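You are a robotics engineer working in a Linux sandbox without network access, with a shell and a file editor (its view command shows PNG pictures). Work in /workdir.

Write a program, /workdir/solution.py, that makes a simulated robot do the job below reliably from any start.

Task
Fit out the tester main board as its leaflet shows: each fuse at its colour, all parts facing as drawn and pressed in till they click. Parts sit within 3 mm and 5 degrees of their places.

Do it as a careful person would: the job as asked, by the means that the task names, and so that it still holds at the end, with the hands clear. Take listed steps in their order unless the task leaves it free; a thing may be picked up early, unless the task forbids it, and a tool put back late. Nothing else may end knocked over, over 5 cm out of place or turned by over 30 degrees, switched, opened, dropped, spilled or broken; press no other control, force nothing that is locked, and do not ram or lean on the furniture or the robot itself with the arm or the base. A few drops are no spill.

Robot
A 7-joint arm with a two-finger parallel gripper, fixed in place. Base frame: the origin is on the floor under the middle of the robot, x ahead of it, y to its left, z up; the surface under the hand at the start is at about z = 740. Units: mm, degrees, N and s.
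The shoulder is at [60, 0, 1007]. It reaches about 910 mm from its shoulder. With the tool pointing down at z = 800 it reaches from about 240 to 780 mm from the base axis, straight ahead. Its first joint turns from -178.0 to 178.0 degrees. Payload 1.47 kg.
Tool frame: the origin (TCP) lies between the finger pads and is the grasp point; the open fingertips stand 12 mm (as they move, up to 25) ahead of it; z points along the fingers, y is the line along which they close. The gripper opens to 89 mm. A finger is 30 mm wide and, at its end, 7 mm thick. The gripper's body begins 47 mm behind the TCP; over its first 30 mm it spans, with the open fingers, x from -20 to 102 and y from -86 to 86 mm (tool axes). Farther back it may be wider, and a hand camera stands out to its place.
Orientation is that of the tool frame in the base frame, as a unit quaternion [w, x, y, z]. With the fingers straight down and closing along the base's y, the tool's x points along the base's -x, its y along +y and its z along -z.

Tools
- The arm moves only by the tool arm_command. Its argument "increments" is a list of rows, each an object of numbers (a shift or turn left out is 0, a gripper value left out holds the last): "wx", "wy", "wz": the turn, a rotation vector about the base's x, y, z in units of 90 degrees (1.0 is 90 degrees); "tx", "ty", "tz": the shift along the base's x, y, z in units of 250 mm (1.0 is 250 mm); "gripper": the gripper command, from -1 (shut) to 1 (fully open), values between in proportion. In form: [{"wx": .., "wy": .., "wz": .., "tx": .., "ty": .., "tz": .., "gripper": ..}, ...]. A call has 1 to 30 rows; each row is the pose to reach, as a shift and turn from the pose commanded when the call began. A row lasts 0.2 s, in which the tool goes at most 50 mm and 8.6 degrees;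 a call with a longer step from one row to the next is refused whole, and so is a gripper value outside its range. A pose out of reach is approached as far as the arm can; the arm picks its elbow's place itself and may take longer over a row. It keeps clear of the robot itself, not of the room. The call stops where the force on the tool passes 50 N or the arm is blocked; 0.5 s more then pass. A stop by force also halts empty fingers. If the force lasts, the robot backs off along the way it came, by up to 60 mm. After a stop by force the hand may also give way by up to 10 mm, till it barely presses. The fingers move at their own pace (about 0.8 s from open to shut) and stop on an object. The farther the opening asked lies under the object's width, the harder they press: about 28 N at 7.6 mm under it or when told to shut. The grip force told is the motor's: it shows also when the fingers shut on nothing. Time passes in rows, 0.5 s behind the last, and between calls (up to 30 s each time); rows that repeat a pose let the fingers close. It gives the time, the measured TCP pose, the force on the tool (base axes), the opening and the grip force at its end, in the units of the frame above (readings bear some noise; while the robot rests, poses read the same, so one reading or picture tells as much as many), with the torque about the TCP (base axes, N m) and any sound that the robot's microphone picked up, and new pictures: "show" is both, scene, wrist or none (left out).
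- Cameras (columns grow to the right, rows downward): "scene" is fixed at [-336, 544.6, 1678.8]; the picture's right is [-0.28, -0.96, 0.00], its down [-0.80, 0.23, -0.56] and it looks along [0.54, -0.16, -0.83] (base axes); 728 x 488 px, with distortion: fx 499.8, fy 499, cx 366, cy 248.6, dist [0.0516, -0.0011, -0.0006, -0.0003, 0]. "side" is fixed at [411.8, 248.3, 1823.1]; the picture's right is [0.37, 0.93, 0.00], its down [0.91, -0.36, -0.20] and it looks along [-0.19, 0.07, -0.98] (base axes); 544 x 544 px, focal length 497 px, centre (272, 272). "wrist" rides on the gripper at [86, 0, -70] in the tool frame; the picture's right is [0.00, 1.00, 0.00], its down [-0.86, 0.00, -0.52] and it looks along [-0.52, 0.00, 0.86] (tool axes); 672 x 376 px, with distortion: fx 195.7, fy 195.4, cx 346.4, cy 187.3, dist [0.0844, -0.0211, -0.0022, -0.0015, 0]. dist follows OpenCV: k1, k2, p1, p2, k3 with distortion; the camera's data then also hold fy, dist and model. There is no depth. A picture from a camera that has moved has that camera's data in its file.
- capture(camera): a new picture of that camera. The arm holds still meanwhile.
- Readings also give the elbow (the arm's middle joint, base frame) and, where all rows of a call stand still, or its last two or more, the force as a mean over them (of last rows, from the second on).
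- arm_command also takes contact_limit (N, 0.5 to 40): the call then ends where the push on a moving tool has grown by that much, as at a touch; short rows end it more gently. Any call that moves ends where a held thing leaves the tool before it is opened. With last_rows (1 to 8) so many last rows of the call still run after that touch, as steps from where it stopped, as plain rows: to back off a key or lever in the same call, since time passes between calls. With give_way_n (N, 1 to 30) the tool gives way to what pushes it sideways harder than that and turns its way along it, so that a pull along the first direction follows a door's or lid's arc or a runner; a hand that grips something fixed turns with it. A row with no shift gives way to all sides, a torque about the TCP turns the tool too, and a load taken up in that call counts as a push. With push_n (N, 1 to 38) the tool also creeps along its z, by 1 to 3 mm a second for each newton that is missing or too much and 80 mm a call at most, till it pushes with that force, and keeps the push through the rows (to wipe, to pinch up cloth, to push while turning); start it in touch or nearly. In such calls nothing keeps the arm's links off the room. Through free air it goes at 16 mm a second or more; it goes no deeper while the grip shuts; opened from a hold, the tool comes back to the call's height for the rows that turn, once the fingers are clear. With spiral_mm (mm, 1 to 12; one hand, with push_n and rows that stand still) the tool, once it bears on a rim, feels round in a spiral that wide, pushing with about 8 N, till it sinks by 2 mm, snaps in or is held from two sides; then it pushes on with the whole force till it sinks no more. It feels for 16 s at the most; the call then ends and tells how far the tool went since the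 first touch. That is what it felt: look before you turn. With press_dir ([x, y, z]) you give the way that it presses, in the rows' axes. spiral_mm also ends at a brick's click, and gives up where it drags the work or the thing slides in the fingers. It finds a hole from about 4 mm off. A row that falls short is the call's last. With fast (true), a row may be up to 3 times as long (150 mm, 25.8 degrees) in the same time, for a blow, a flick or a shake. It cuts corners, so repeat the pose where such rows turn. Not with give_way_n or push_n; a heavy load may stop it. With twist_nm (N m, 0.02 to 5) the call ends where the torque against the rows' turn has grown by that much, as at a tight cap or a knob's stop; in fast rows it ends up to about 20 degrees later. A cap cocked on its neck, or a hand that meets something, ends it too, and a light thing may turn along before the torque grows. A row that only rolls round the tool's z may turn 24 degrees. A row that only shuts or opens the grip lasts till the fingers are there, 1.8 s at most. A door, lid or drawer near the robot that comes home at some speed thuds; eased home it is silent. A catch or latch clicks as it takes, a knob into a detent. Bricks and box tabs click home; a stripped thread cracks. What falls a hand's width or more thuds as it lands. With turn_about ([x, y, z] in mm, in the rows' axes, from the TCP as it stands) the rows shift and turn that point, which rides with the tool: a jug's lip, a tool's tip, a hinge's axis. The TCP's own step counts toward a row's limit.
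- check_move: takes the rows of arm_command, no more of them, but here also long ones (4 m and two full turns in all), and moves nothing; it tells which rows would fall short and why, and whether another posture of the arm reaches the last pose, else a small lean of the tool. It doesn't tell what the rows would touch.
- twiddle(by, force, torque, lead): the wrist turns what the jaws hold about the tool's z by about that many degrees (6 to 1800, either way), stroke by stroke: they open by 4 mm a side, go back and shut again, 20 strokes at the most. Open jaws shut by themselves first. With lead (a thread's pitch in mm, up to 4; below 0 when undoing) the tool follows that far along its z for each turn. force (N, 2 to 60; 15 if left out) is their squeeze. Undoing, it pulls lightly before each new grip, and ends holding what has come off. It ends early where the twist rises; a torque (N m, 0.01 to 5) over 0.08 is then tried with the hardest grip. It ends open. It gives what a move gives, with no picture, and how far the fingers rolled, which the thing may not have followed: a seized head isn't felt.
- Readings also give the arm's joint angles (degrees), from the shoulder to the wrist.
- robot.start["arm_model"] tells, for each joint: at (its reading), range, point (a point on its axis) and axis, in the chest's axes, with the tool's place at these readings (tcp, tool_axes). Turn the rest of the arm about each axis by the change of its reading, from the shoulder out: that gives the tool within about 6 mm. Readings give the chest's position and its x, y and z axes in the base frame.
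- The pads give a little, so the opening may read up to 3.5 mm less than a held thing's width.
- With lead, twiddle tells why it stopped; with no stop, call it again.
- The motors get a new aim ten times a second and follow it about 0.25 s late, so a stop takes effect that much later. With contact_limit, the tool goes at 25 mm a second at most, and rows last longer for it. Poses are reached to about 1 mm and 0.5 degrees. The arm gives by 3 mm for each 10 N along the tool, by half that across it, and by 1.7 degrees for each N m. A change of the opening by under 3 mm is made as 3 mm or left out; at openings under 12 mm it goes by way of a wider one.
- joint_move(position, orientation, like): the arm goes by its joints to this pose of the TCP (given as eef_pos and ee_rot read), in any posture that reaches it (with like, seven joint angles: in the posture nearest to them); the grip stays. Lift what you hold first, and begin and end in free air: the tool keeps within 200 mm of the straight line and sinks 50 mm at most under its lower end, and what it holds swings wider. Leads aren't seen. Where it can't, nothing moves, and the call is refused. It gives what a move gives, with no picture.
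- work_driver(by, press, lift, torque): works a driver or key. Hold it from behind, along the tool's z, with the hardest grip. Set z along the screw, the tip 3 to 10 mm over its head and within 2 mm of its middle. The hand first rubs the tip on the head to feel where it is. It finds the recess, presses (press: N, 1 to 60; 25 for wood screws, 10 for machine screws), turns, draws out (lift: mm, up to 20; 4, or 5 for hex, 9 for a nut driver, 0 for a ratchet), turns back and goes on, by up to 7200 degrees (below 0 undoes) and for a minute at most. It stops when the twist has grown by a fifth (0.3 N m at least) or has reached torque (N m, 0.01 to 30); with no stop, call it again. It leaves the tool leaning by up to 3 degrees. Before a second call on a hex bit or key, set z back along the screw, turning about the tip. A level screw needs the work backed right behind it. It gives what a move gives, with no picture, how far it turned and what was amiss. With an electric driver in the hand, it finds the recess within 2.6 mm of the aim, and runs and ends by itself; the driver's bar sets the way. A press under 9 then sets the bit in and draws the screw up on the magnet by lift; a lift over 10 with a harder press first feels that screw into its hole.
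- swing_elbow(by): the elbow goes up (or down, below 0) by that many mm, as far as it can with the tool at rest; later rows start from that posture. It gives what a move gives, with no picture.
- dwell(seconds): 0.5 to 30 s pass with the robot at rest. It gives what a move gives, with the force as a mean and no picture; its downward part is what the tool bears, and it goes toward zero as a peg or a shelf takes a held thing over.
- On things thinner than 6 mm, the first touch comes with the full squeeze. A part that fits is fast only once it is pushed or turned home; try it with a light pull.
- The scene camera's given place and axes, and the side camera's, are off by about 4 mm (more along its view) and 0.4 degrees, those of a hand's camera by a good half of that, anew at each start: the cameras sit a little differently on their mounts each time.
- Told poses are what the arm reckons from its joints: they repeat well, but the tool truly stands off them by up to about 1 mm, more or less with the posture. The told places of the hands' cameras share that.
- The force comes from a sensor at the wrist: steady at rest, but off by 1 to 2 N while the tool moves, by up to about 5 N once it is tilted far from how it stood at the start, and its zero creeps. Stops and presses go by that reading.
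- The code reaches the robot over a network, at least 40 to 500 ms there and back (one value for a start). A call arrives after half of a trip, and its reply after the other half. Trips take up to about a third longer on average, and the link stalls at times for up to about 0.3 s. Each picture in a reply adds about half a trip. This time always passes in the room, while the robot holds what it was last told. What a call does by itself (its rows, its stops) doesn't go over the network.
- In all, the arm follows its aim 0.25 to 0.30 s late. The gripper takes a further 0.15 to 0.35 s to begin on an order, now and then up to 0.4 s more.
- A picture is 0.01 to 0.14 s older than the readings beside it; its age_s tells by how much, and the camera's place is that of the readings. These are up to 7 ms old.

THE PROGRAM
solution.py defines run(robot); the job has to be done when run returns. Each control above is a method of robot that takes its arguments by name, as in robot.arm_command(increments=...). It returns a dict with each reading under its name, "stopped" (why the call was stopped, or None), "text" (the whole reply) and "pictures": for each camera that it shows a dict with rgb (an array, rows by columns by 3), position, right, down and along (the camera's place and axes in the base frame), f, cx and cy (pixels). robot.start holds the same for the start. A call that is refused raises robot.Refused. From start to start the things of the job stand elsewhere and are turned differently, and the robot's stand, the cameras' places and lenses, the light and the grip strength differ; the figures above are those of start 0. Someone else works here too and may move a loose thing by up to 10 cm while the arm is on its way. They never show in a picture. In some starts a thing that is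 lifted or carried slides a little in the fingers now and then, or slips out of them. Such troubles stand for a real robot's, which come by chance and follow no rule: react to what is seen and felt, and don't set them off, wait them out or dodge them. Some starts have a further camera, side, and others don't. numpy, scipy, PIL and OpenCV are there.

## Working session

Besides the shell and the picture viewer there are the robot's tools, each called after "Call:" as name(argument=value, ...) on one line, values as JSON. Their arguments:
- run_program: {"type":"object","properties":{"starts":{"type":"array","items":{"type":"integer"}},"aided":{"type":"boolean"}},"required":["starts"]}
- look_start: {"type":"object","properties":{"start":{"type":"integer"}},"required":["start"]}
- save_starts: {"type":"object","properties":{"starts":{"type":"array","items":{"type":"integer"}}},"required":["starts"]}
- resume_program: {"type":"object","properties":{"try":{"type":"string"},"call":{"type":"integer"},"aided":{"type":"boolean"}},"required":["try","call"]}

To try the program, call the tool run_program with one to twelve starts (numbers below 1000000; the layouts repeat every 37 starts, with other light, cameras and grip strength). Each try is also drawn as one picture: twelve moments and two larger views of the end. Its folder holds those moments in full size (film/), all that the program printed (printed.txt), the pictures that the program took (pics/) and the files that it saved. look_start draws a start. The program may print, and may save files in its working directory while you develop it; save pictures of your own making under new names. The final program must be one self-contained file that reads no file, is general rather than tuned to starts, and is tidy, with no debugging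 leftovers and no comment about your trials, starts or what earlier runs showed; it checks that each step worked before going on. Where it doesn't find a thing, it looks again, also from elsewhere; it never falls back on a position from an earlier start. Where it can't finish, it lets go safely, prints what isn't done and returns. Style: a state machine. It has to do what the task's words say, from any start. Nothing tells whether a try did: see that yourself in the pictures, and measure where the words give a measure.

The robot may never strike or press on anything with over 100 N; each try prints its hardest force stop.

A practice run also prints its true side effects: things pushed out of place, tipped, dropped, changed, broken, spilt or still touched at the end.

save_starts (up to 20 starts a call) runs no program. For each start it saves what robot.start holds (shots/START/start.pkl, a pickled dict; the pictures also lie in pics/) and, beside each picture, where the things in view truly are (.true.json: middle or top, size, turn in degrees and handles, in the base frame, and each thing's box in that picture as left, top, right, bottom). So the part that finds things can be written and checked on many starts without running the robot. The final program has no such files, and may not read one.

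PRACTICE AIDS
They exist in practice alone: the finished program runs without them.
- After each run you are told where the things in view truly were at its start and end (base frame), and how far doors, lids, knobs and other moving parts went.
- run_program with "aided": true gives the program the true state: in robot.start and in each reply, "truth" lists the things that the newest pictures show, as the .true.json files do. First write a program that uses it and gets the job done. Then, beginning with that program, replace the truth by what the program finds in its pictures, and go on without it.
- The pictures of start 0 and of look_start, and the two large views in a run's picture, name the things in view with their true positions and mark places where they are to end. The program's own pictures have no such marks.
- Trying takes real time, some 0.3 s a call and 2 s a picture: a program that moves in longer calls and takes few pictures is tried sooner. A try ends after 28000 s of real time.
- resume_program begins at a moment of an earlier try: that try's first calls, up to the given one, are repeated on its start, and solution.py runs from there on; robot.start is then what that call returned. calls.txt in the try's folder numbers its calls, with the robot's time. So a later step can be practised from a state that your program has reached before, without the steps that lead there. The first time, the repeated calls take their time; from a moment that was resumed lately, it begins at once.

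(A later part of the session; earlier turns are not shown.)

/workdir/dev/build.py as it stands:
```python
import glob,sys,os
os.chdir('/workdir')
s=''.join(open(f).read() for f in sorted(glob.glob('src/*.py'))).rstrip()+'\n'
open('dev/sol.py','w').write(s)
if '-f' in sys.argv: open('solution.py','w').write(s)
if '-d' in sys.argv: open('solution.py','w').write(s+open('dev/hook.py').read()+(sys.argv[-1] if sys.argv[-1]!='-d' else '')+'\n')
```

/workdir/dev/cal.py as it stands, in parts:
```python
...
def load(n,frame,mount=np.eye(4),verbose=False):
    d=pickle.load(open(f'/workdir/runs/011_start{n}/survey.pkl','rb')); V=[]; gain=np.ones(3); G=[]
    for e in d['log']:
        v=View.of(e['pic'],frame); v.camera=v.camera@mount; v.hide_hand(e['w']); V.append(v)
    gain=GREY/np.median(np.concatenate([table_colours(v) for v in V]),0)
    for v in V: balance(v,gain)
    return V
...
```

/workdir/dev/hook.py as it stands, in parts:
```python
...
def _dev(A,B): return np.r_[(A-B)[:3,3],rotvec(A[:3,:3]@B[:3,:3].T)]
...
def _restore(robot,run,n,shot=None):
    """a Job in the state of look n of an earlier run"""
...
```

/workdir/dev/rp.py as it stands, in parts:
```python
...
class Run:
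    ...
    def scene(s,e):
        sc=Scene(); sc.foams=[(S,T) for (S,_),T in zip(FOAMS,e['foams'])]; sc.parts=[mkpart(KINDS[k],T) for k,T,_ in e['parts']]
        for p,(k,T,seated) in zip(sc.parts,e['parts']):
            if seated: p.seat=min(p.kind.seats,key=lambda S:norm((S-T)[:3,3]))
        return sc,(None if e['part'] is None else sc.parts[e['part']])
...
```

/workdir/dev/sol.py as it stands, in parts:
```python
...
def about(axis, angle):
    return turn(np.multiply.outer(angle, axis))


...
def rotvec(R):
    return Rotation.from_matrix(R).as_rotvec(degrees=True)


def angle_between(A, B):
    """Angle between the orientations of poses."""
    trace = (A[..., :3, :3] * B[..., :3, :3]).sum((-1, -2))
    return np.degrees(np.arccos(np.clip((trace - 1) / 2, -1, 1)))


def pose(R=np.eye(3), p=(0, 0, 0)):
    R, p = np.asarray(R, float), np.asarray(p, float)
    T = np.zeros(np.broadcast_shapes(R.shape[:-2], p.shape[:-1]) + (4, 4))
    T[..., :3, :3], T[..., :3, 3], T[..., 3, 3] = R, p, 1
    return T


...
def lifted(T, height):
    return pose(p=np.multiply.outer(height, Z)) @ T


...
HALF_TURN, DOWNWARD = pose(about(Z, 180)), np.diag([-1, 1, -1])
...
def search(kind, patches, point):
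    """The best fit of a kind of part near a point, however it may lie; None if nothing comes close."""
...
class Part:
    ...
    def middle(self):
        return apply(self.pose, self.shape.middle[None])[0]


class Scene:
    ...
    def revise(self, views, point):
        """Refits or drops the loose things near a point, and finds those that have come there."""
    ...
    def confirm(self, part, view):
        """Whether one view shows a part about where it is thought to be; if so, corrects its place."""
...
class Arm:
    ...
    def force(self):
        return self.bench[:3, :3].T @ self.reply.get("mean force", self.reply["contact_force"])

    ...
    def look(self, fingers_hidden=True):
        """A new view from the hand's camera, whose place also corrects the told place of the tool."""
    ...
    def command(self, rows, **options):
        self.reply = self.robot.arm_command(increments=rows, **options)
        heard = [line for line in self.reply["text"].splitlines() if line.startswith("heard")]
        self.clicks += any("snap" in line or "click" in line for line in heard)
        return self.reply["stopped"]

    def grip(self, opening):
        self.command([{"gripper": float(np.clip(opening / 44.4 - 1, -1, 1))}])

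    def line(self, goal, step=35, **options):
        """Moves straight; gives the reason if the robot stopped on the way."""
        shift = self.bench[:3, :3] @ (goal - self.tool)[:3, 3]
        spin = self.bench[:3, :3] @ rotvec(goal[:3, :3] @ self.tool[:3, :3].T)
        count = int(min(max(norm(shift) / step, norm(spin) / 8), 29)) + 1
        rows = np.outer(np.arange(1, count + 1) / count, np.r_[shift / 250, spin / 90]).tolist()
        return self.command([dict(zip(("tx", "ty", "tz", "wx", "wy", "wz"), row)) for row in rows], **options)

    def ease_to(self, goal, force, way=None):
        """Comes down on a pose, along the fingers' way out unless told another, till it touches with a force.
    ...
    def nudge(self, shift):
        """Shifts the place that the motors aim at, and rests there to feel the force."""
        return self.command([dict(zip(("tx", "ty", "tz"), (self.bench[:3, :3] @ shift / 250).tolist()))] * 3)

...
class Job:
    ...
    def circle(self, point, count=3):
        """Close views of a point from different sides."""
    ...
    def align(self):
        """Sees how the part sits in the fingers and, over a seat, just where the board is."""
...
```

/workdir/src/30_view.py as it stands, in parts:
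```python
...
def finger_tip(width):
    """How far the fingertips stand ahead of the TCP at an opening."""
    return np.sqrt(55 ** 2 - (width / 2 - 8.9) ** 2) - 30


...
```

View /tmp/a.png

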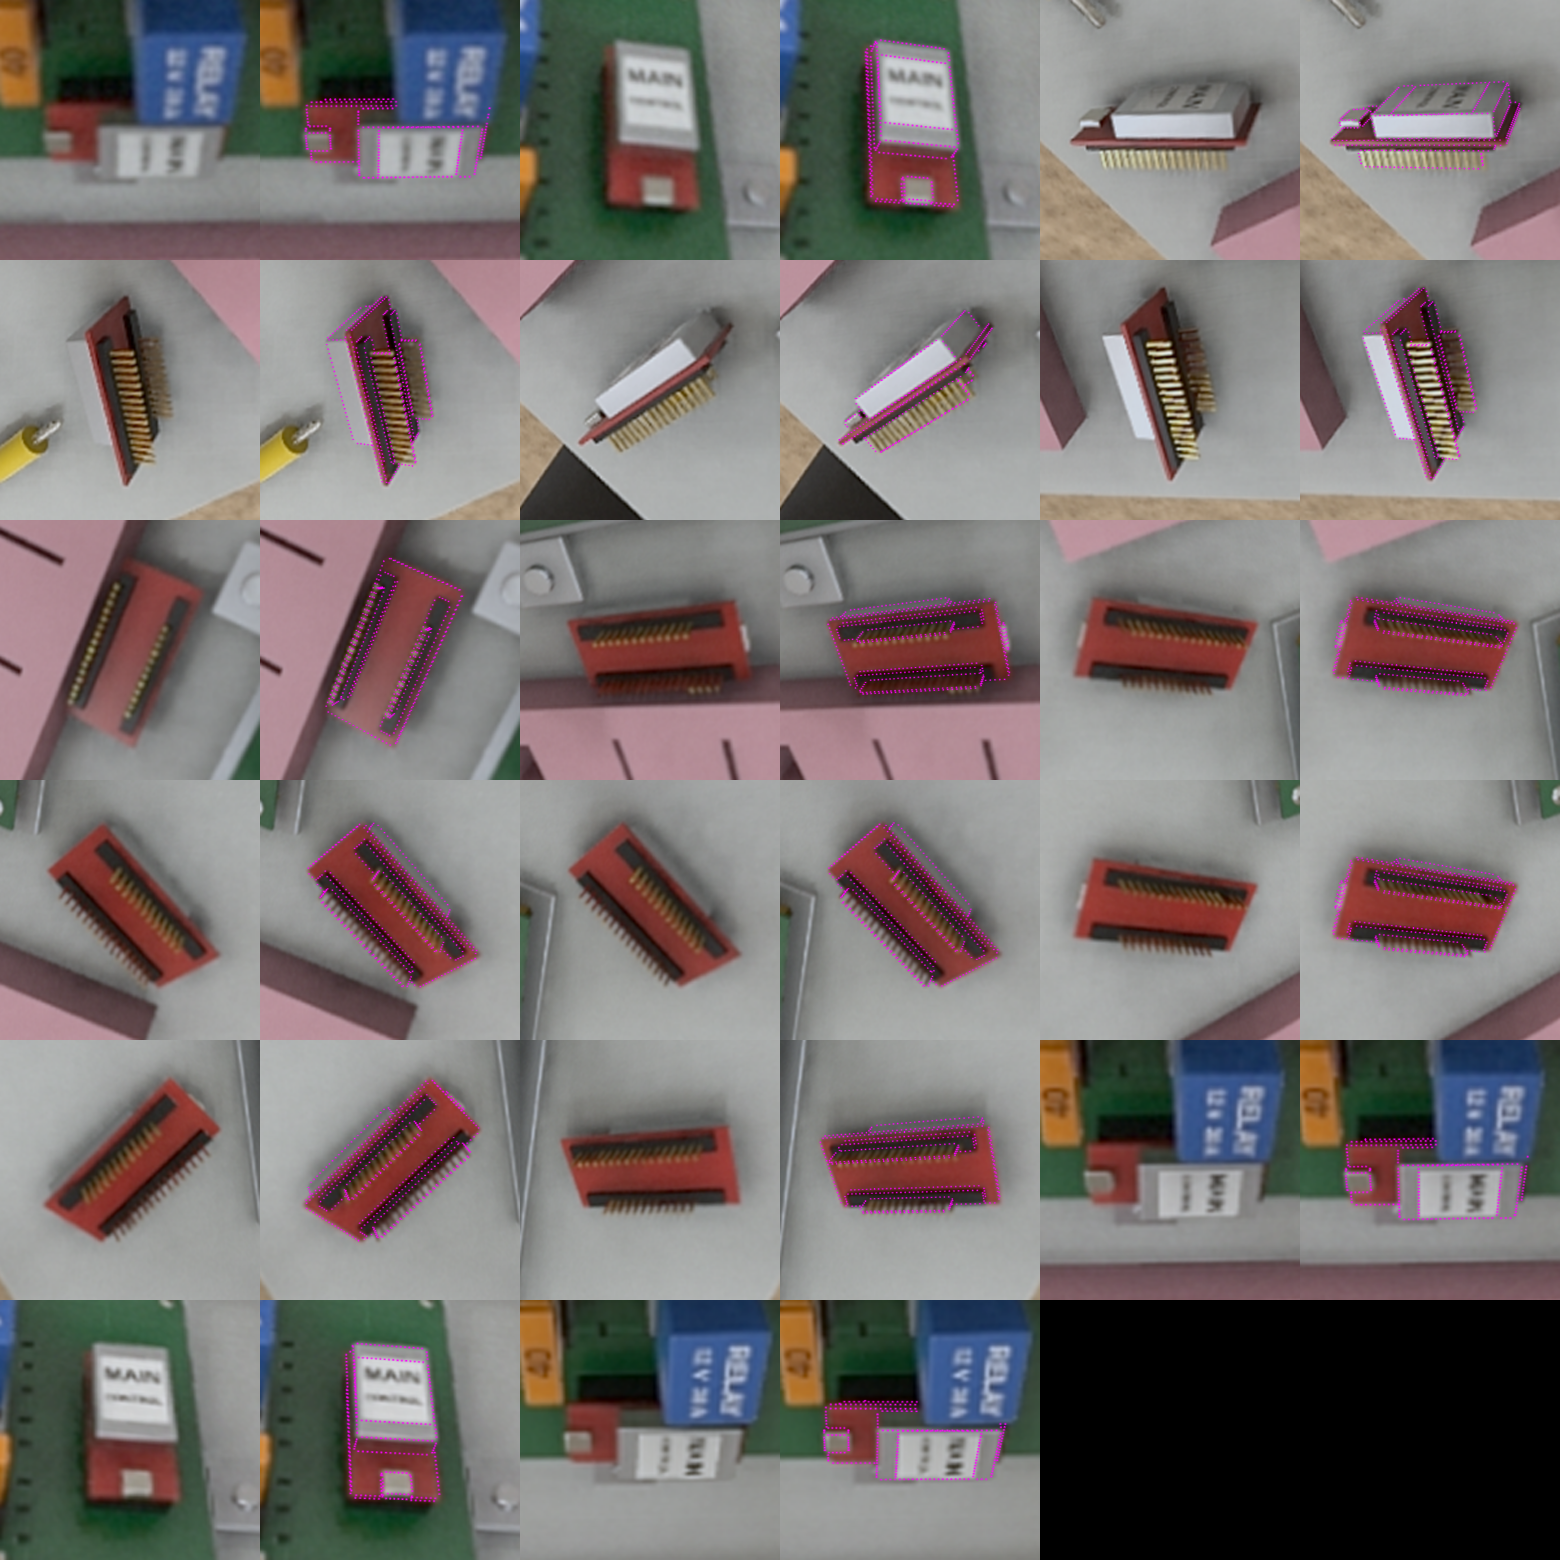

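```bash
cd /workdir/runs; python3 - <<'E'
import glob,re
for f in sorted(glob.glob('028*/log.txt')):
    G=[[]]
    for l in open(f):
        if 'PLAN' in l: G.append([])
        G[-1].append(l.rstrip())
    for g in G[1:]:
        if 'fuse' in g[0] and ' IN ' in g[0] and any('inhand' in l for l in g):
            lean=re.search(r'(\w) h(\d+) \+\d+ (-?\d+>-?\d+)',g[0]).groups()
            s=f.split('/')[0][-2:]+' '+' '.join(lean)
            for l in g[1:]:
                w=l.split()
                if w[0]=='inhand': s+=f' |I{w[1]} {w[2]} {w[-1]}'
                if w[0] in('push','PRESS'): s+=f' |{w[0][:2]}{w[2]}{w[1][0]} '+','.join(w[6].split(',')[:3])
                if w[0]=='SPIRAL': s+=f' |S{w[1][0]} '+','.join(w[5].split(',')[:3])
            print(s[:230])
E
```

```text
37 x 12 1>0 |I54 [-0.7,0.4,-0.6,0,0,0] [2.8,2.8,2.4,2.8] |pu30T [-0.4,-0.4,-0.6
37 x 7 49>-37 |I60 [0.5,-0.2,0.5,0,0,0] [3.4,3.4,3.5,3.4] |pu30T [-0,-0.2,0.6
37 x 7 42>-45 |I62 [0.1,-0,0.1,0,0,-0] [4.3,4.3,4.5] |pu30T [-0,0.4,-0.1
37 x 7 49>-37 |I66 [0.4,-0.3,0.4,0,0,0] [3.9,3.9,3.8,4.2]
37 x 7 49>-37 |I68 [0.1,0.2,0.1,0,0,0] [3.5,3.5,3.7] |pu30T [-0.1,0.7,1.5
39 x 12 1>0 |I52 [-0,0.4,-0,0,0,0] [3.1,3.1,3.1] |pu30T [-0.4,-0.7,-0.2
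39 x 7 49>-37 |I62 [0.6,0.1,0.6,0,0,0] [3.9,3.9,3.5,4] |pu30T [0.2,0.7,1.8
39 x 7 42>-45 |I66 [0.7,0.2,0.6,0,0,0] [4.6,4.6,4.5,4.6] |pu30T [0.1,0.6,-0.5
39 x 7 49>-37 |I76 [0.7,1,0.6,0,0,0] [4.6,4.6,4.1,4.9]
39 x 8 57>-30 |I78 [-0.5,-0.4,-0.4,0,0,0] [3.5,3.5,3.3,3.5] |pu30T [-0.6,0.2,0.5
41 x 9 -6>15 |I73 [-4.4,0.6,-0.1,0,35,0] [2.2,2.1,3.6] |I74 [-0.4,-0,-0.4,0,-0,-0] [2.5,2.6,2.7,2.4] |pu30F [0,0.4,-3.1 |PR32F [0,0.5,-4.8
41 x 12 0>0 |I81 [-0.2,0.1,-0.2,0,0,0] [2.8,2.8,2.9] |pu30T [-0.4,-0.4,-0.6
41 x 7 49>-37 |I92 [0.2,0.7,0.2,0,0,0] [2.3,2.3,2.5,2.4] |pu30T [-0.4,0.5,-0.6
41 x 6 42>-45 |I94 [0.2,-0.2,0.2,0,0,0] [2.6,2.6,2.7,2.7] |pu30T [-0.3,0.4,-0.2
41 x 7 57>-30 |I98 [0.2,-0,0.2,0,0,0] [2.6,2.6,2.3,2.3] |pu8F [-0.3,-0.2,11.8 |SF [-0.1,-1.7,5 |pu30T [-0.5,-1.4,0.4
42 x 12 0>0 |I65 [-0.3,0.4,-0.3,0,0,0] [2.6,2.6,2.4,2.8] |pu30T [-0.7,-1,-0.1
42 x 12 1>0 |I67 [-0,0.5,-0,0,0,0] [2.9,2.9,2.5,3] |pu30T [-0.4,-0.9,-0.8
42 x 7 64>-23 |I71 [-0.2,0.4,-0.2,-0,-0,0] [3.4,3.4,3.5,2.6] |pu30T [-0.5,-0,-0.1
42 x 6 42>-45 |I78 [0.3,-0.1,0.3,0,0,0] [4.2,4.2,4.4] |pu8F [-0.6,-0.1,12.5 |SF [-1.5,-3.5,-1.1 |pu30F [-1.3,-3.5,-3.5 |PR32F [-0.1,0,-5.3
42 x 7 -34>52 |I85 [-0.2,0.3,-0.2,0,0,0] [2.2,2.2,2.3]
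42 x 7 49>-37 |I87 [-0.1,-0.3,-0,0,0,0] [2.8,2.8,2.9,2.9] |pu30T [-0.4,-0.4,0.2
43 x 6 42>-45 |I153 [0.4,-0.4,0.4,0,0,-0] [2.7,2.7,2.8,2.6] |pu30T [-0.4,-0.2,-0.1
43 x 7 49>-37 |I155 [0.1,-0.3,0.1,-0,-0,0] [2.7,2.7,2.8,2.8] |pu8F [0.4,-0.6,11.5 |SF [-0.4,-0.9,0.5 |pu30T [-0.1,-1.1,-0.8
43 x 7 57>-30 |I161 [0.1,-0.1,0.1,-0,0,0] [3.1,3.1,3.2,3.2] |pu30T [-0.2,-0.6,1
43 x 6 42>-45 |I163 [0.5,0.5,0.4,-0,0,-0] [4.7,4.7,4.6,4.6] |pu30T [0.2,0.4,-0
47 x 12 0>0 |I71 [-0.6,0.3,-0.5,0,0,0] [2.7,2.7,2.6] |pu8F [-0.4,-1,9.2 |SF [-1,-0.2,3.5 |pu30T [-0.6,-0.5,-0.5
47 x 6 -34>53 |I77 [-0.1,0.4,-0.1,0,0,0] [1.7,1.7,1.3] |pu30T [0,0.4,-1.3
47 x 6 50>-37 |I79 [0.4,0.7,0.3,0,0,0] [3,3,3.2,2.3] |pu8F [-0,-1.4,11.2 |SF [-0.2,-1.3,2.6 |pu30T [0.4,-1.8,-1.5
47 x 6 42>-45 |I85 [0.6,-0.2,0.5,-0,0,-0] [3.3,3.3,3.3,3.4] |pu30T [-0.6,0.4,-0.4
48 x 12 1>0 |I325 [-0.1,0.2,-0.1,0,0,0] [3.2,3.2,3.2,3.4] |pu30T [0.2,0.8,0.2
48 x 12 1>0 |I327 [-0.5,-0.2,-0.5,0,0,0] [3.3,3.3,3.3] |pu30T [0,-0.5,-0.3
48 x 6 42>-45 |I329 [-0.1,0.1,-0.1,0,-0,0] [4.5,4.5,4.6] |pu30T [0.2,-0.8,0.5
48 x 6 42>-45 |I335 [0.1,-0.1,0.1,0,0,0] [3.1,3.1,3.2,3.2] |pu30T [-0.5,0.5,0.3
50 x 12 1>0 |I65 [0.5,0.3,0.4,0,0,0] [3.7,3.7,3.3] |pu30T [-0.3,-0.5,-0.5
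51 x 12 0>0 |I55 [0.1,0.3,0.1,0,0,0] [3,3,3.1] |pu30T [-0.4,0,0.2
51 x 12 0>0 |I57 [-0.4,-0.1,-0.4,0,0,0] [3.3,3.3,3.5] |pu30T [-0.5,-0.1,-0.4
51 x 7 57>-30 |I67 [0.1,-0.1,0.1,0,-0,-0] [4.1,4.1,3.4,3.8]
51 x 7 49>-38 |I69 [-0.2,0.9,-0.2,-0,-0,-0] [3,3,3,3.1] |pu30T [0.6,-0.4,-0.7
51 x 8 57>-30 |I81 [0.6,0.4,0.5,0,-0,-0] [4.4,4.4,4,4.4]
51 x 8 57>-30 |I83 [-0.2,0.2,-0.2,0,0,-0] [4.5,4.5,4.5]
51 x 7 50>-37 |I92 [0.2,0.4,0.2,0,-0,-0] [3.3,3.3,3.9] |pu8F [-0.7,1.3,12.7 |SF [1.1,-1.3,-0.8 |pu30F [1.4,1.7,-2.8 |PR32F [-0.4,0.2,-5.6
```

```bash
cd /workdir/runs; grep -B2 -A3 "inhand 66 " 028_start37/log.txt | cut -c1-200;  grep -B2 -A3 "inhand 76 " 028_start39/log.txt | cut -c1-200; grep -B2 -A3 "inhand \(67\|81\|83\) " 028_start51/log.txt | cut -c1-200; grep -B3 -A12 "inhand 73 " 028_start41/log.txt | cut -c1-200;  grep -B3 -A12 "inhand 78 " 028_start42/log.txt | cut -c1-200; cd ../dev; export OMP_NUM_THREADS=1; python3 rp.py h 028_start41 73 74; cp /tmp/a.png /tmp/b.png; python3 rp.py h 028_start42 78 71; cp /tmp/a.png /tmp/c.png; python3 rp.py h 028_start51 92 83; python3 -c "
from PIL import Image
I=[Image.open(f'/tmp/{x}.png') for x in 'bca']; o=Image.new('RGB',(I[0].width,sum(i.height for i in I))); y=0
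for i in I: o.paste(i,(0,y)); y+=i.height
o.save('/tmp/a.png')"
```

```text
  refused it found no way there; nothing moved
  swing False [46,-4,8,150,-122,5,-51] [90,4,3,145,-67,53,64] []
  inhand 66 [0.4,-0.3,0.4,0,0,0] c 1.98 e 0.55 a 817 w 29.30 [3.9,3.9,3.8,4.2]
[1181s] PLAN orange fuse [170,-120,-11] up[0.0,1.0,0.1] x h7 +14 49>-37 s-2.7 IN 60 cpu0
  confirm 67 True [0.4,0.8,0.1] q [4,4] a 815
  refused it found no way there; nothing moved
  refused it found no way there; nothing moved
  swing False [35,4,10,139,-130,1,-50] [66,-3,4,152,-96,33,55] []
  inhand 76 [0.7,1,0.6,0,0,0] c 2.29 e 0.68 a 818 w 29.20 [4.6,4.6,4.1,4.9]
[1261s] PLAN yellow fuse [170,-125,-11] up[0.0,1.0,0.1] x h8 +14 57>-30 s-3.2 IN 4 cpu0
  confirm 77 True [0.7,-0,0.1] q [3.8,3.8] a 819
  inhand 78 [-0.5,-0.4,-0.4,0,0,0] c 1.16 e 0.81 a 807 w 29.20 [3.5,3.5,3.3,3.5]
[1009s] PLAN orange fuse [-355,-120,-11] up[0.0,-1.0,0.1] x h7 +14 57>-30 s-6.4 IN 60 cpu4
  confirm 66 True [-0.3,0.5,0.3] q [3.9,3.9] a 819
  inhand 67 [0.1,-0.1,0.1,0,-0,-0] c 1.77 e 0.73 a 808 w 29.10 [4.1,4.1,3.4,3.8]
[1044s] PLAN orange fuse [-355,-45,-11] up[0.0,-1.0,0.1] x h7 +14 49>-38 s-5.8 IN 60 cpu1
  confirm 68 True [-0.4,0.5,-0.3] q [4.2,4.2] a 816
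  inhand 69 [-0.2,0.9,-0.2,-0,-0,-0] c 0.87 e 0.77 a 815 w 29.10 [3,3,3,3.1]
--
[1219s] PLAN yellow fuse [-355,95,-11] up[0.0,1.0,0.1] x h8 +14 57>-30 s-8.5 IN 4 cpu2
  confirm 80 True [-1,0.6,0.1] q [4.1,4.1] a 818
  inhand 81 [0.6,0.4,0.5,0,-0,-0] c 2.30 e 0.59 a 809 w 29.10 [4.4,4.4,4,4.4]
[1258s] PLAN yellow fuse [-355,25,-11] up[0.0,1.0,0.1] x h8 +14 57>-30 s-6.0 IN 4 cpu2
  confirm 82 True [-0.7,0.9,1.1] q [4.2,4.2] a 819
  inhand 83 [-0.2,0.2,-0.2,0,0,-0] c 2.10 e 0.74 a 808 w 29.10 [4.5,4.5,4.5]
[1285s] PLAN yellow fuse [-355,-115,-11] up[0.0,1.0,0.1] x h7 +14 49>-37 s-6.3 IN 4 cpu2
  confirm 84 True [-0.3,-0.4,-0.2] q [4.3,4.3] a 815
  TROUBLE stopped on the way [-114,6.2,65] w 29.10 the force on the tool passed its limit at 50 N (the readings are from after the stop); the [62,5,-24,148,-78,46,55]
  confirm 71 True [2.1,-2.6,0.3] q [2.5,3.6] a 267
[946s] PLAN orange fuse [-287,-57,2] up[0.0,0.4,0.9] x h9 +14 -6>15 s2.5 IN 60 cpu2 q 2.74 l 901
  confirm 72 True [0.1,-0.5,0.2] q [3.6,3.3] a 266
  inhand 73 [-4.4,0.6,-0.1,0,35,0] c 2.44 e 0.26 a 782 w 29.10 [2.2,2.1,3.6]
  replan orange fuse [-287,-57,2] up[0.0,0.4,0.9] x h9 +14 -41>-20 s1.6 IN 60
  inhand 74 [-0.4,-0,-0.4,0,-0,-0] c 1.59 e 0.21 a 786 w 29.10 [2.5,2.6,2.7,2.4]
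  push False 30 from [-0.1,1,5.3] to [0,0.4,-3.1,-0.2,0.4,-0.2] 6s Fmax [-0.2,-0,0.4] 
  PRESS False 32 from [-0.8,0.1,7.9] to [0,0.5,-4.8,0,0,0] 8s Fmax [-0,0,0] 
  EXAMINE [60,-20,19.1] [75, 76, 77] cpu1 dropped [('orange fuse', [59.0, -25.0, 24.0], np.float64(-0.2))]
    new orange fuse [62,-41,8.4] [0,0.9,0.5] q 3.83 l 2715
[1045s] PLAN orange fuse [62,-41,8] up[0.0,0.9,0.5] x h10 +14 -23>4 s2.0 park[77,-126]up[0,1,0] cpu1
  confirm 78 True [0,-0.5,1.4] q [4.2,4.2] a 656
  inhand 79 [0.5,0.2,0.4,0,0,0] c 0.59 e 0.63 a 795 w 29.10 [2.3,2.3,2.3]
[1072s] PLAN green fuse [-223,-52,10] up[0.0,0.0,1.0] x h12 +14 0>0 s3.7 IN -108 cpu3 q 3.54 l 1641
  confirm 80 True [0.3,-0.1,0.3] q [4.1,4.2] a 528
  inhand 81 [-0.2,0.1,-0.2,0,0,0] c 1.43 e 0.52 a 688 w 29.10 [2.8,2.8,2.9]
[1322s] PLAN yellow fuse [-159,52,-11] up[-0.0,1.0,0.1] x h6 +14 42>-45 s-3.2 IN 4 cpu0
  confirm 77 True [-0.1,-0.2,-0.6] q [4.1,4] a 823
  slide [-2,0]
  inhand 78 [0.3,-0.1,0.3,0,0,0] c 2.10 e 0.60 a 823 w 29.30 [4.2,4.2,4.4]
  push False 8 from [0.3,0.3,13.9] to [-0.6,-0.1,12.5,-0.1,-0.2,-0.1] 7s Fmax [0.9,-3,9.8] 
  SPIRAL False  from [-0.6,-0.1,12.5] to [-1.5,-3.5,-1.1,1.3,0.2,0.9] 9s Fmax   it sank and bears again, or is h
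  push False 30 from [-1.5,-3.5,-1.1] to [-1.3,-3.5,-3.5,1.5,0.1,0.9] 14s Fmax [0.9,-4,20.7] 
  PRESS False 32 from [0.2,-0.1,8.6] to [-0.1,0,-5.3,0,0,0] 10s Fmax [0.3,-0.1,0] 
  EXAMINE [4,-20,19.1] [79, 80, 81] cpu1 dropped [('yellow fuse', [5.0, -24.0, 25.0], np.float64(0.2))]
    new yellow fuse [3.2,-41,8.5] [0,0.9,0.5] q 3.89 l 2798
[1419s] PLAN yellow fuse [3,-41,8] up[0.0,0.9,0.5] x h10 +14 -24>4 s1.4 park[-67,-126]up[0,1,0] cpu1
  confirm 82 True [-0.1,-0.4,0.9] q [4.3,4.3] a 656
  inhand 83 [0.1,-0,0,0,0,0] c 1.90 e 0.65 a 794 w 29.30 [4,4,4]
[1449s] PLAN yellow fuse [-65,-130,-11] up[0.0,1.0,0.1] x h7 +14 -34>52 s-5.2 IN 4 cpu0
  confirm 84 True [-0.6,0.6,-0.2] q [4.4,4.4] a 603
  refused it found no way there; nothing moved
```

View /tmp/a.png

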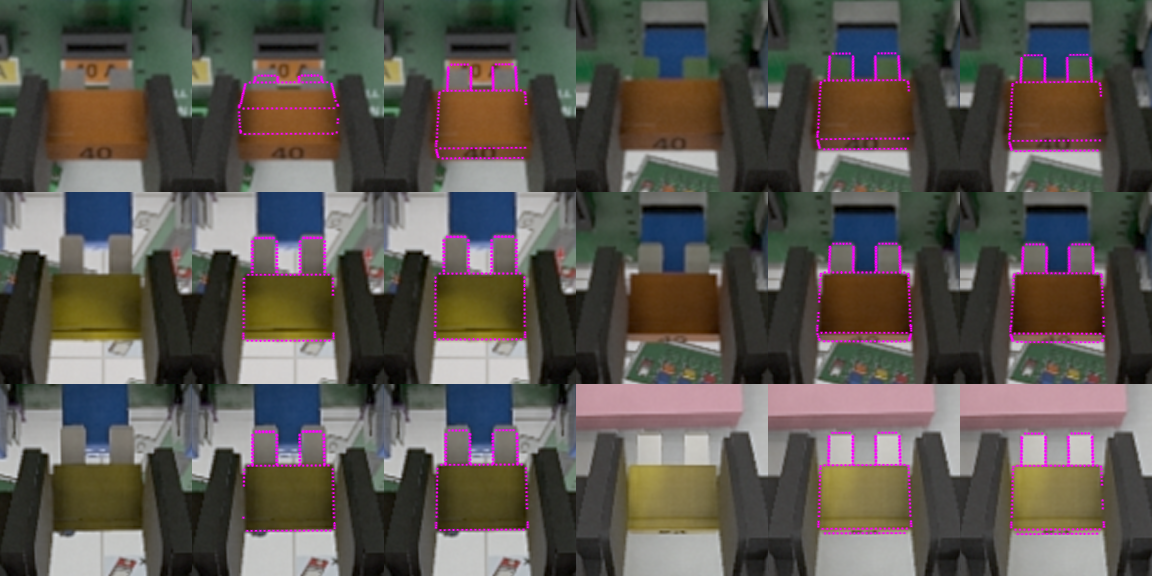

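```bash
cd /workdir
cat > /tmp/t9.py <<'E'
def _where(j,p):
    v=j.circle(p.middle,3); j.scene.revise(v,p.middle); p=min(j.scene.parts,key=lambda q:norm(q.middle-p.middle)+99*(q.kind is not p.kind))
    F=j.scene.foams[0][1]; print('part',p.middle.round(1),p.pose[2,:3].round(2),round(p.fit.quality,1),'foam',F[:2,3].round(),rotvec(F[:3,:3]).round(1),(inv(F)@p.pose)[:3,3].round(1),rotvec((inv(F)@p.pose)[:3,:3]).round(1)); return p
def _st(t,a,ref):
    r=a.reply; R=a.bench[:3,:3].T; print(t,_dev(a.tool,ref).round(1)[[0,1,2,5]],a.force.round(1),(R@r['torque']).round(2),a.width,r['grasp_force'],round(r['time']),(r['stopped'] or '')[:30])
def run(robot):
    import os
    s=os.getcwd().split("_")[-1]; name=('027_' if s=='start7' else '022_')+s; n=22 if s=='start7' else int([l for l in open(f"/workdir/runs/{name}/log.txt") if "confirm" in l][-1].split()[1])
    j=_restore(robot,name,n); a=j.arm; p=j.part; j.scene.confirm(p,a.look()); P=p.pose; T0,q0=a.tool,a.joints
    off=(rotvec((inv(j.scene.foams[0][1])@P)[:3,:3])[2]+180)%180-90; print('off',off)
    opts=[P@pose(about(Z,y)@DOWNWARD,(0,0,2+finger_tip(9))) for y in (0,180)]
    tool=min(opts,key=lambda T:angle_between(T,a.tool)); a.line(lifted(a.tool,10)); a.line(lifted(tool,35)); a.grip(14); a.ease_to(tool,4)
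    a.grip(11); a.nudge(np.zeros(3)); _st('before',a,tool)
    a.nudge(-5*Z); _st('press',a,tool); a.nudge(-3*Z); _st('press',a,tool)
    d=-np.sign(off)
    for k in range(5):
        a.command([{'wz':d*4/90}]*3); _st('twist',a,tool)
    a.command([{'wz':-d*8/90}]*3); _st('back',a,tool)
    a.nudge(6*Z); a.grip(18); a.line(lifted(a.tool,30)); _where(j,p)
E
python3 dev/build.py -d "$(cat /tmp/t9.py)"
```

```text
(no output)
```

Call:
resume_program(try="027_start7", call=57)

```text
start 7: the program ran to its end; ended at 137 s after 28 calls; force stops 1, the hardest at 50 N; side effects: none; picture: runs/038_start7/film.png
truly, at the start (base frame, mm): load module middle [556.0, 337.0, 752.0], turned 135.0 degrees; load module middle [482.0, 98.0, 754.0], turned 88.0 degrees; load module middle [721.0, 250.0, 754.0], turned -129.0 degrees; load module middle [486.0, 213.0, 756.0], turned -169.0 degrees; blue relay middle [306.0, 633.0, 751.0], turned -138.0 degrees; blue relay middle [393.0, 212.0, 751.0], turned -144.0 degrees; blue relay middle [52.0, 516.0, 751.0], turned -41.0 degrees; blue relay middle [179.0, 640.0, 751.0], turned 126.0 degrees; green blade fuse middle [195.0, 367.0, 744.0], turned 146.0 degrees; red blade fuse middle [169.0, 549.0, 765.0], turned 51.0 degrees; yellow blade fuse middle [290.0, 475.0, 750.0], turned 32.0 degrees; orange blade fuse middle [158.0, 612.0, 744.0], turned 7.0 degrees; green terminal block middle [563.0, 272.0, 747.0], turned -54.0 degrees; green terminal block middle [657.0, 283.0, 747.0], turned 55.0 degrees; green terminal block middle [370.0, 251.0, 755.0], turned 46.0 degrees; green terminal block middle [649.0, 68.0, 747.0], turned -161.0 degrees
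truly, at the end (base frame, mm): load module middle [556.0, 337.0, 752.0], turned 135.0 degrees; load module middle [482.0, 98.0, 754.0], turned 88.0 degrees; load module middle [721.0, 250.0, 754.0], turned -129.0 degrees; load module middle [486.0, 213.0, 756.0], turned -169.0 degrees; blue relay middle [306.0, 633.0, 751.0], turned -138.0 degrees; blue relay middle [393.0, 212.0, 751.0], turned -144.0 degrees; blue relay middle [51.0, 516.0, 751.0], turned -41.0 degrees; blue relay middle [179.0, 640.0, 751.0], turned 126.0 degrees; green blade fuse middle [203.0, 379.0, 744.0], turned 105.0 degrees; red blade fuse middle [170.0, 550.0, 765.0], turned 37.0 degrees; yellow blade fuse middle [290.0, 475.0, 750.0], turned 32.0 degrees; orange blade fuse middle [158.0, 612.0, 744.0], turned 7.0 degrees; green terminal block middle [563.0, 272.0, 747.0], turned -54.0 degrees; green terminal block middle [657.0, 283.0, 747.0], turned 55.0 degrees; green terminal block middle [370.0, 251.0, 755.0], turned 46.0 degrees; green terminal block middle [649.0, 68.0, 747.0], turned -161.0 degrees
off 6.36528689511448
before [-0.3 -0.4  0.2 -0.3] [ 0.4  0.1 -0.1] [-0.01  0.07 -0.  ] 10.6 0.0 115 
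press [-0.3 -0.1 -2.5 -0.3] [ 0.6 -0.1  2. ] [-0.01  0.07 -0.  ] 10.6 0.0 116 
press [-0.3 -0.1 -2.6 -0.3] [ 2.2 -2.7  8. ] [-0.08  0.02 -0.  ] 10.6 0.1 118 
twist [-0.5  0.5 -2.6 -4.2] [ 1.9 -1.9  9.5] [-0.09 -0.02  0.11] 10.6 0.3 119 
twist [-0.1  1.4 -2.8 -8.3] [ 0.9 -0.6  8.3] [-0.11 -0.01  0.02] 11.2 2.1 120 
twist [ -0.7   0.4  -2.7 -12. ] [ 1.6 -1.1  9.9] [-0.1  -0.01  0.09] 10.9 1.5 121 
twist [ -1.    0.5  -2.7 -16.3] [ 0.7 -0.6  9.3] [-0.16 -0.23  0.02] 11.6 2.8 123 
twist [ -0.2  -0.1  -2.8 -19.9] [ 0.4 -1.5 11. ] [ 0.01 -0.04 -0.01] 10.9 0.6 124 stopped in row 3: the force on
back [ -0.4   1.1  -2.8 -11.9] [ 0.7 -0.3  2.2] [-0.01  0.04 -0.  ] 10.6 0.4 126 
part [-299.   -25.8   10.6] [-0.   -0.01  1.  ] 3.7 foam [-254.  -34.] [  0.    0.  -12.6] [-45.6  -1.9   6.2] [-0.7 -0.5 94.2]
```

```bash
cd /workdir/dev; export OMP_NUM_THREADS=1 OPENBLAS_NUM_THREADS=1; ls ../shots | tr '\n' ' '; ls ../shots/1; python3 - <<'E'
import json,glob,numpy as np
for n in range(27):
    seen={}
    for f in glob.glob(f'/workdir/shots/{n}/**/*.true.json',recursive=True):
        d=json.load(open(f)); d=d['things'] if isinstance(d,dict) and 'things' in d else d
        for t in d:
            if isinstance(t,dict) and 'centre' in t: seen[(t['name'],tuple(t['centre']))]=t
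    odd=[]
    for (name,c),t in seen.items():
        k=name.split()[-1]; z=c[2]
        if k not in('module','relay','fuse','block'): continue
        normal={'module':(754,752),'relay':(751,),'fuse':(744,),'block':(747,)}[k]
        if min(abs(z-x) for x in normal)>1.2: odd.append(f"{k[0]}{z:.0f}/{t.get('tilt',0):.0f}")
    print(n,len(seen),' '.join(sorted(odd)))
E
```

```text
0 1 10 11 12 13 14 15 16 17 18 19 2 20 21 22 23 24 25 26 3 4 5 6 7 8 9 pics
start.pkl
0 16 f765/0 r763/120 r765/90
1 16 b759/88 b768/0 f765/0 f765/0 r760/104
2 16 f765/0 m756/93 m768/0 m768/0 r754/90
3 16 b749/74 b761/90 f748/88 f758/48 m768/0 r757/90
4 16 b749/77 f765/0 f765/0 r775/0
5 16 b761/90 f765/0 f765/0 m756/93 r753/90 r765/90
6 16 b763/56 b768/0 m769/1 r761/123 r763/116
7 16 b755/90 f750/89 f765/0 m756/93
8 16 b750/91 b763/56 f765/0
9 16 f765/0 f765/0 r754/90 r754/90
10 16 b761/90 f765/0 m760/116 r758/90
11 16 f765/0 f765/0 m758/0 m768/0 r757/90 r775/1
12 16 b761/90 f765/0 f765/0
13 16 b761/90 f765/0 f765/0 m756/93 r775/0
14 16 f765/0 f765/0 r760/118 r765/90
15 16 b768/0 f765/0 m768/0 r759/53
16 16 f765/0 f765/0 m768/62
17 16 b749/75 b761/90 b768/0 f765/0
18 16 b749/76 b761/90 b768/1 f765/0 r753/90
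19 16 b768/0 m767/0 m768/3 r762/113
20 16 b761/90 f765/0 f765/0 r756/105 r765/90
21 16 f764/4 f765/0 f765/0 m768/0 r775/0
22 16 b768/0 f765/0 m756/93 m768/0 r771/90
23 16 f765/0 m768/5
24 16 b761/90 f764/8 f765/0 m768/0 r756/90
25 16 f765/0 m768/0 m768/0 r765/90
26 16 f765/0 m756/93 m769/38 r754/90
```

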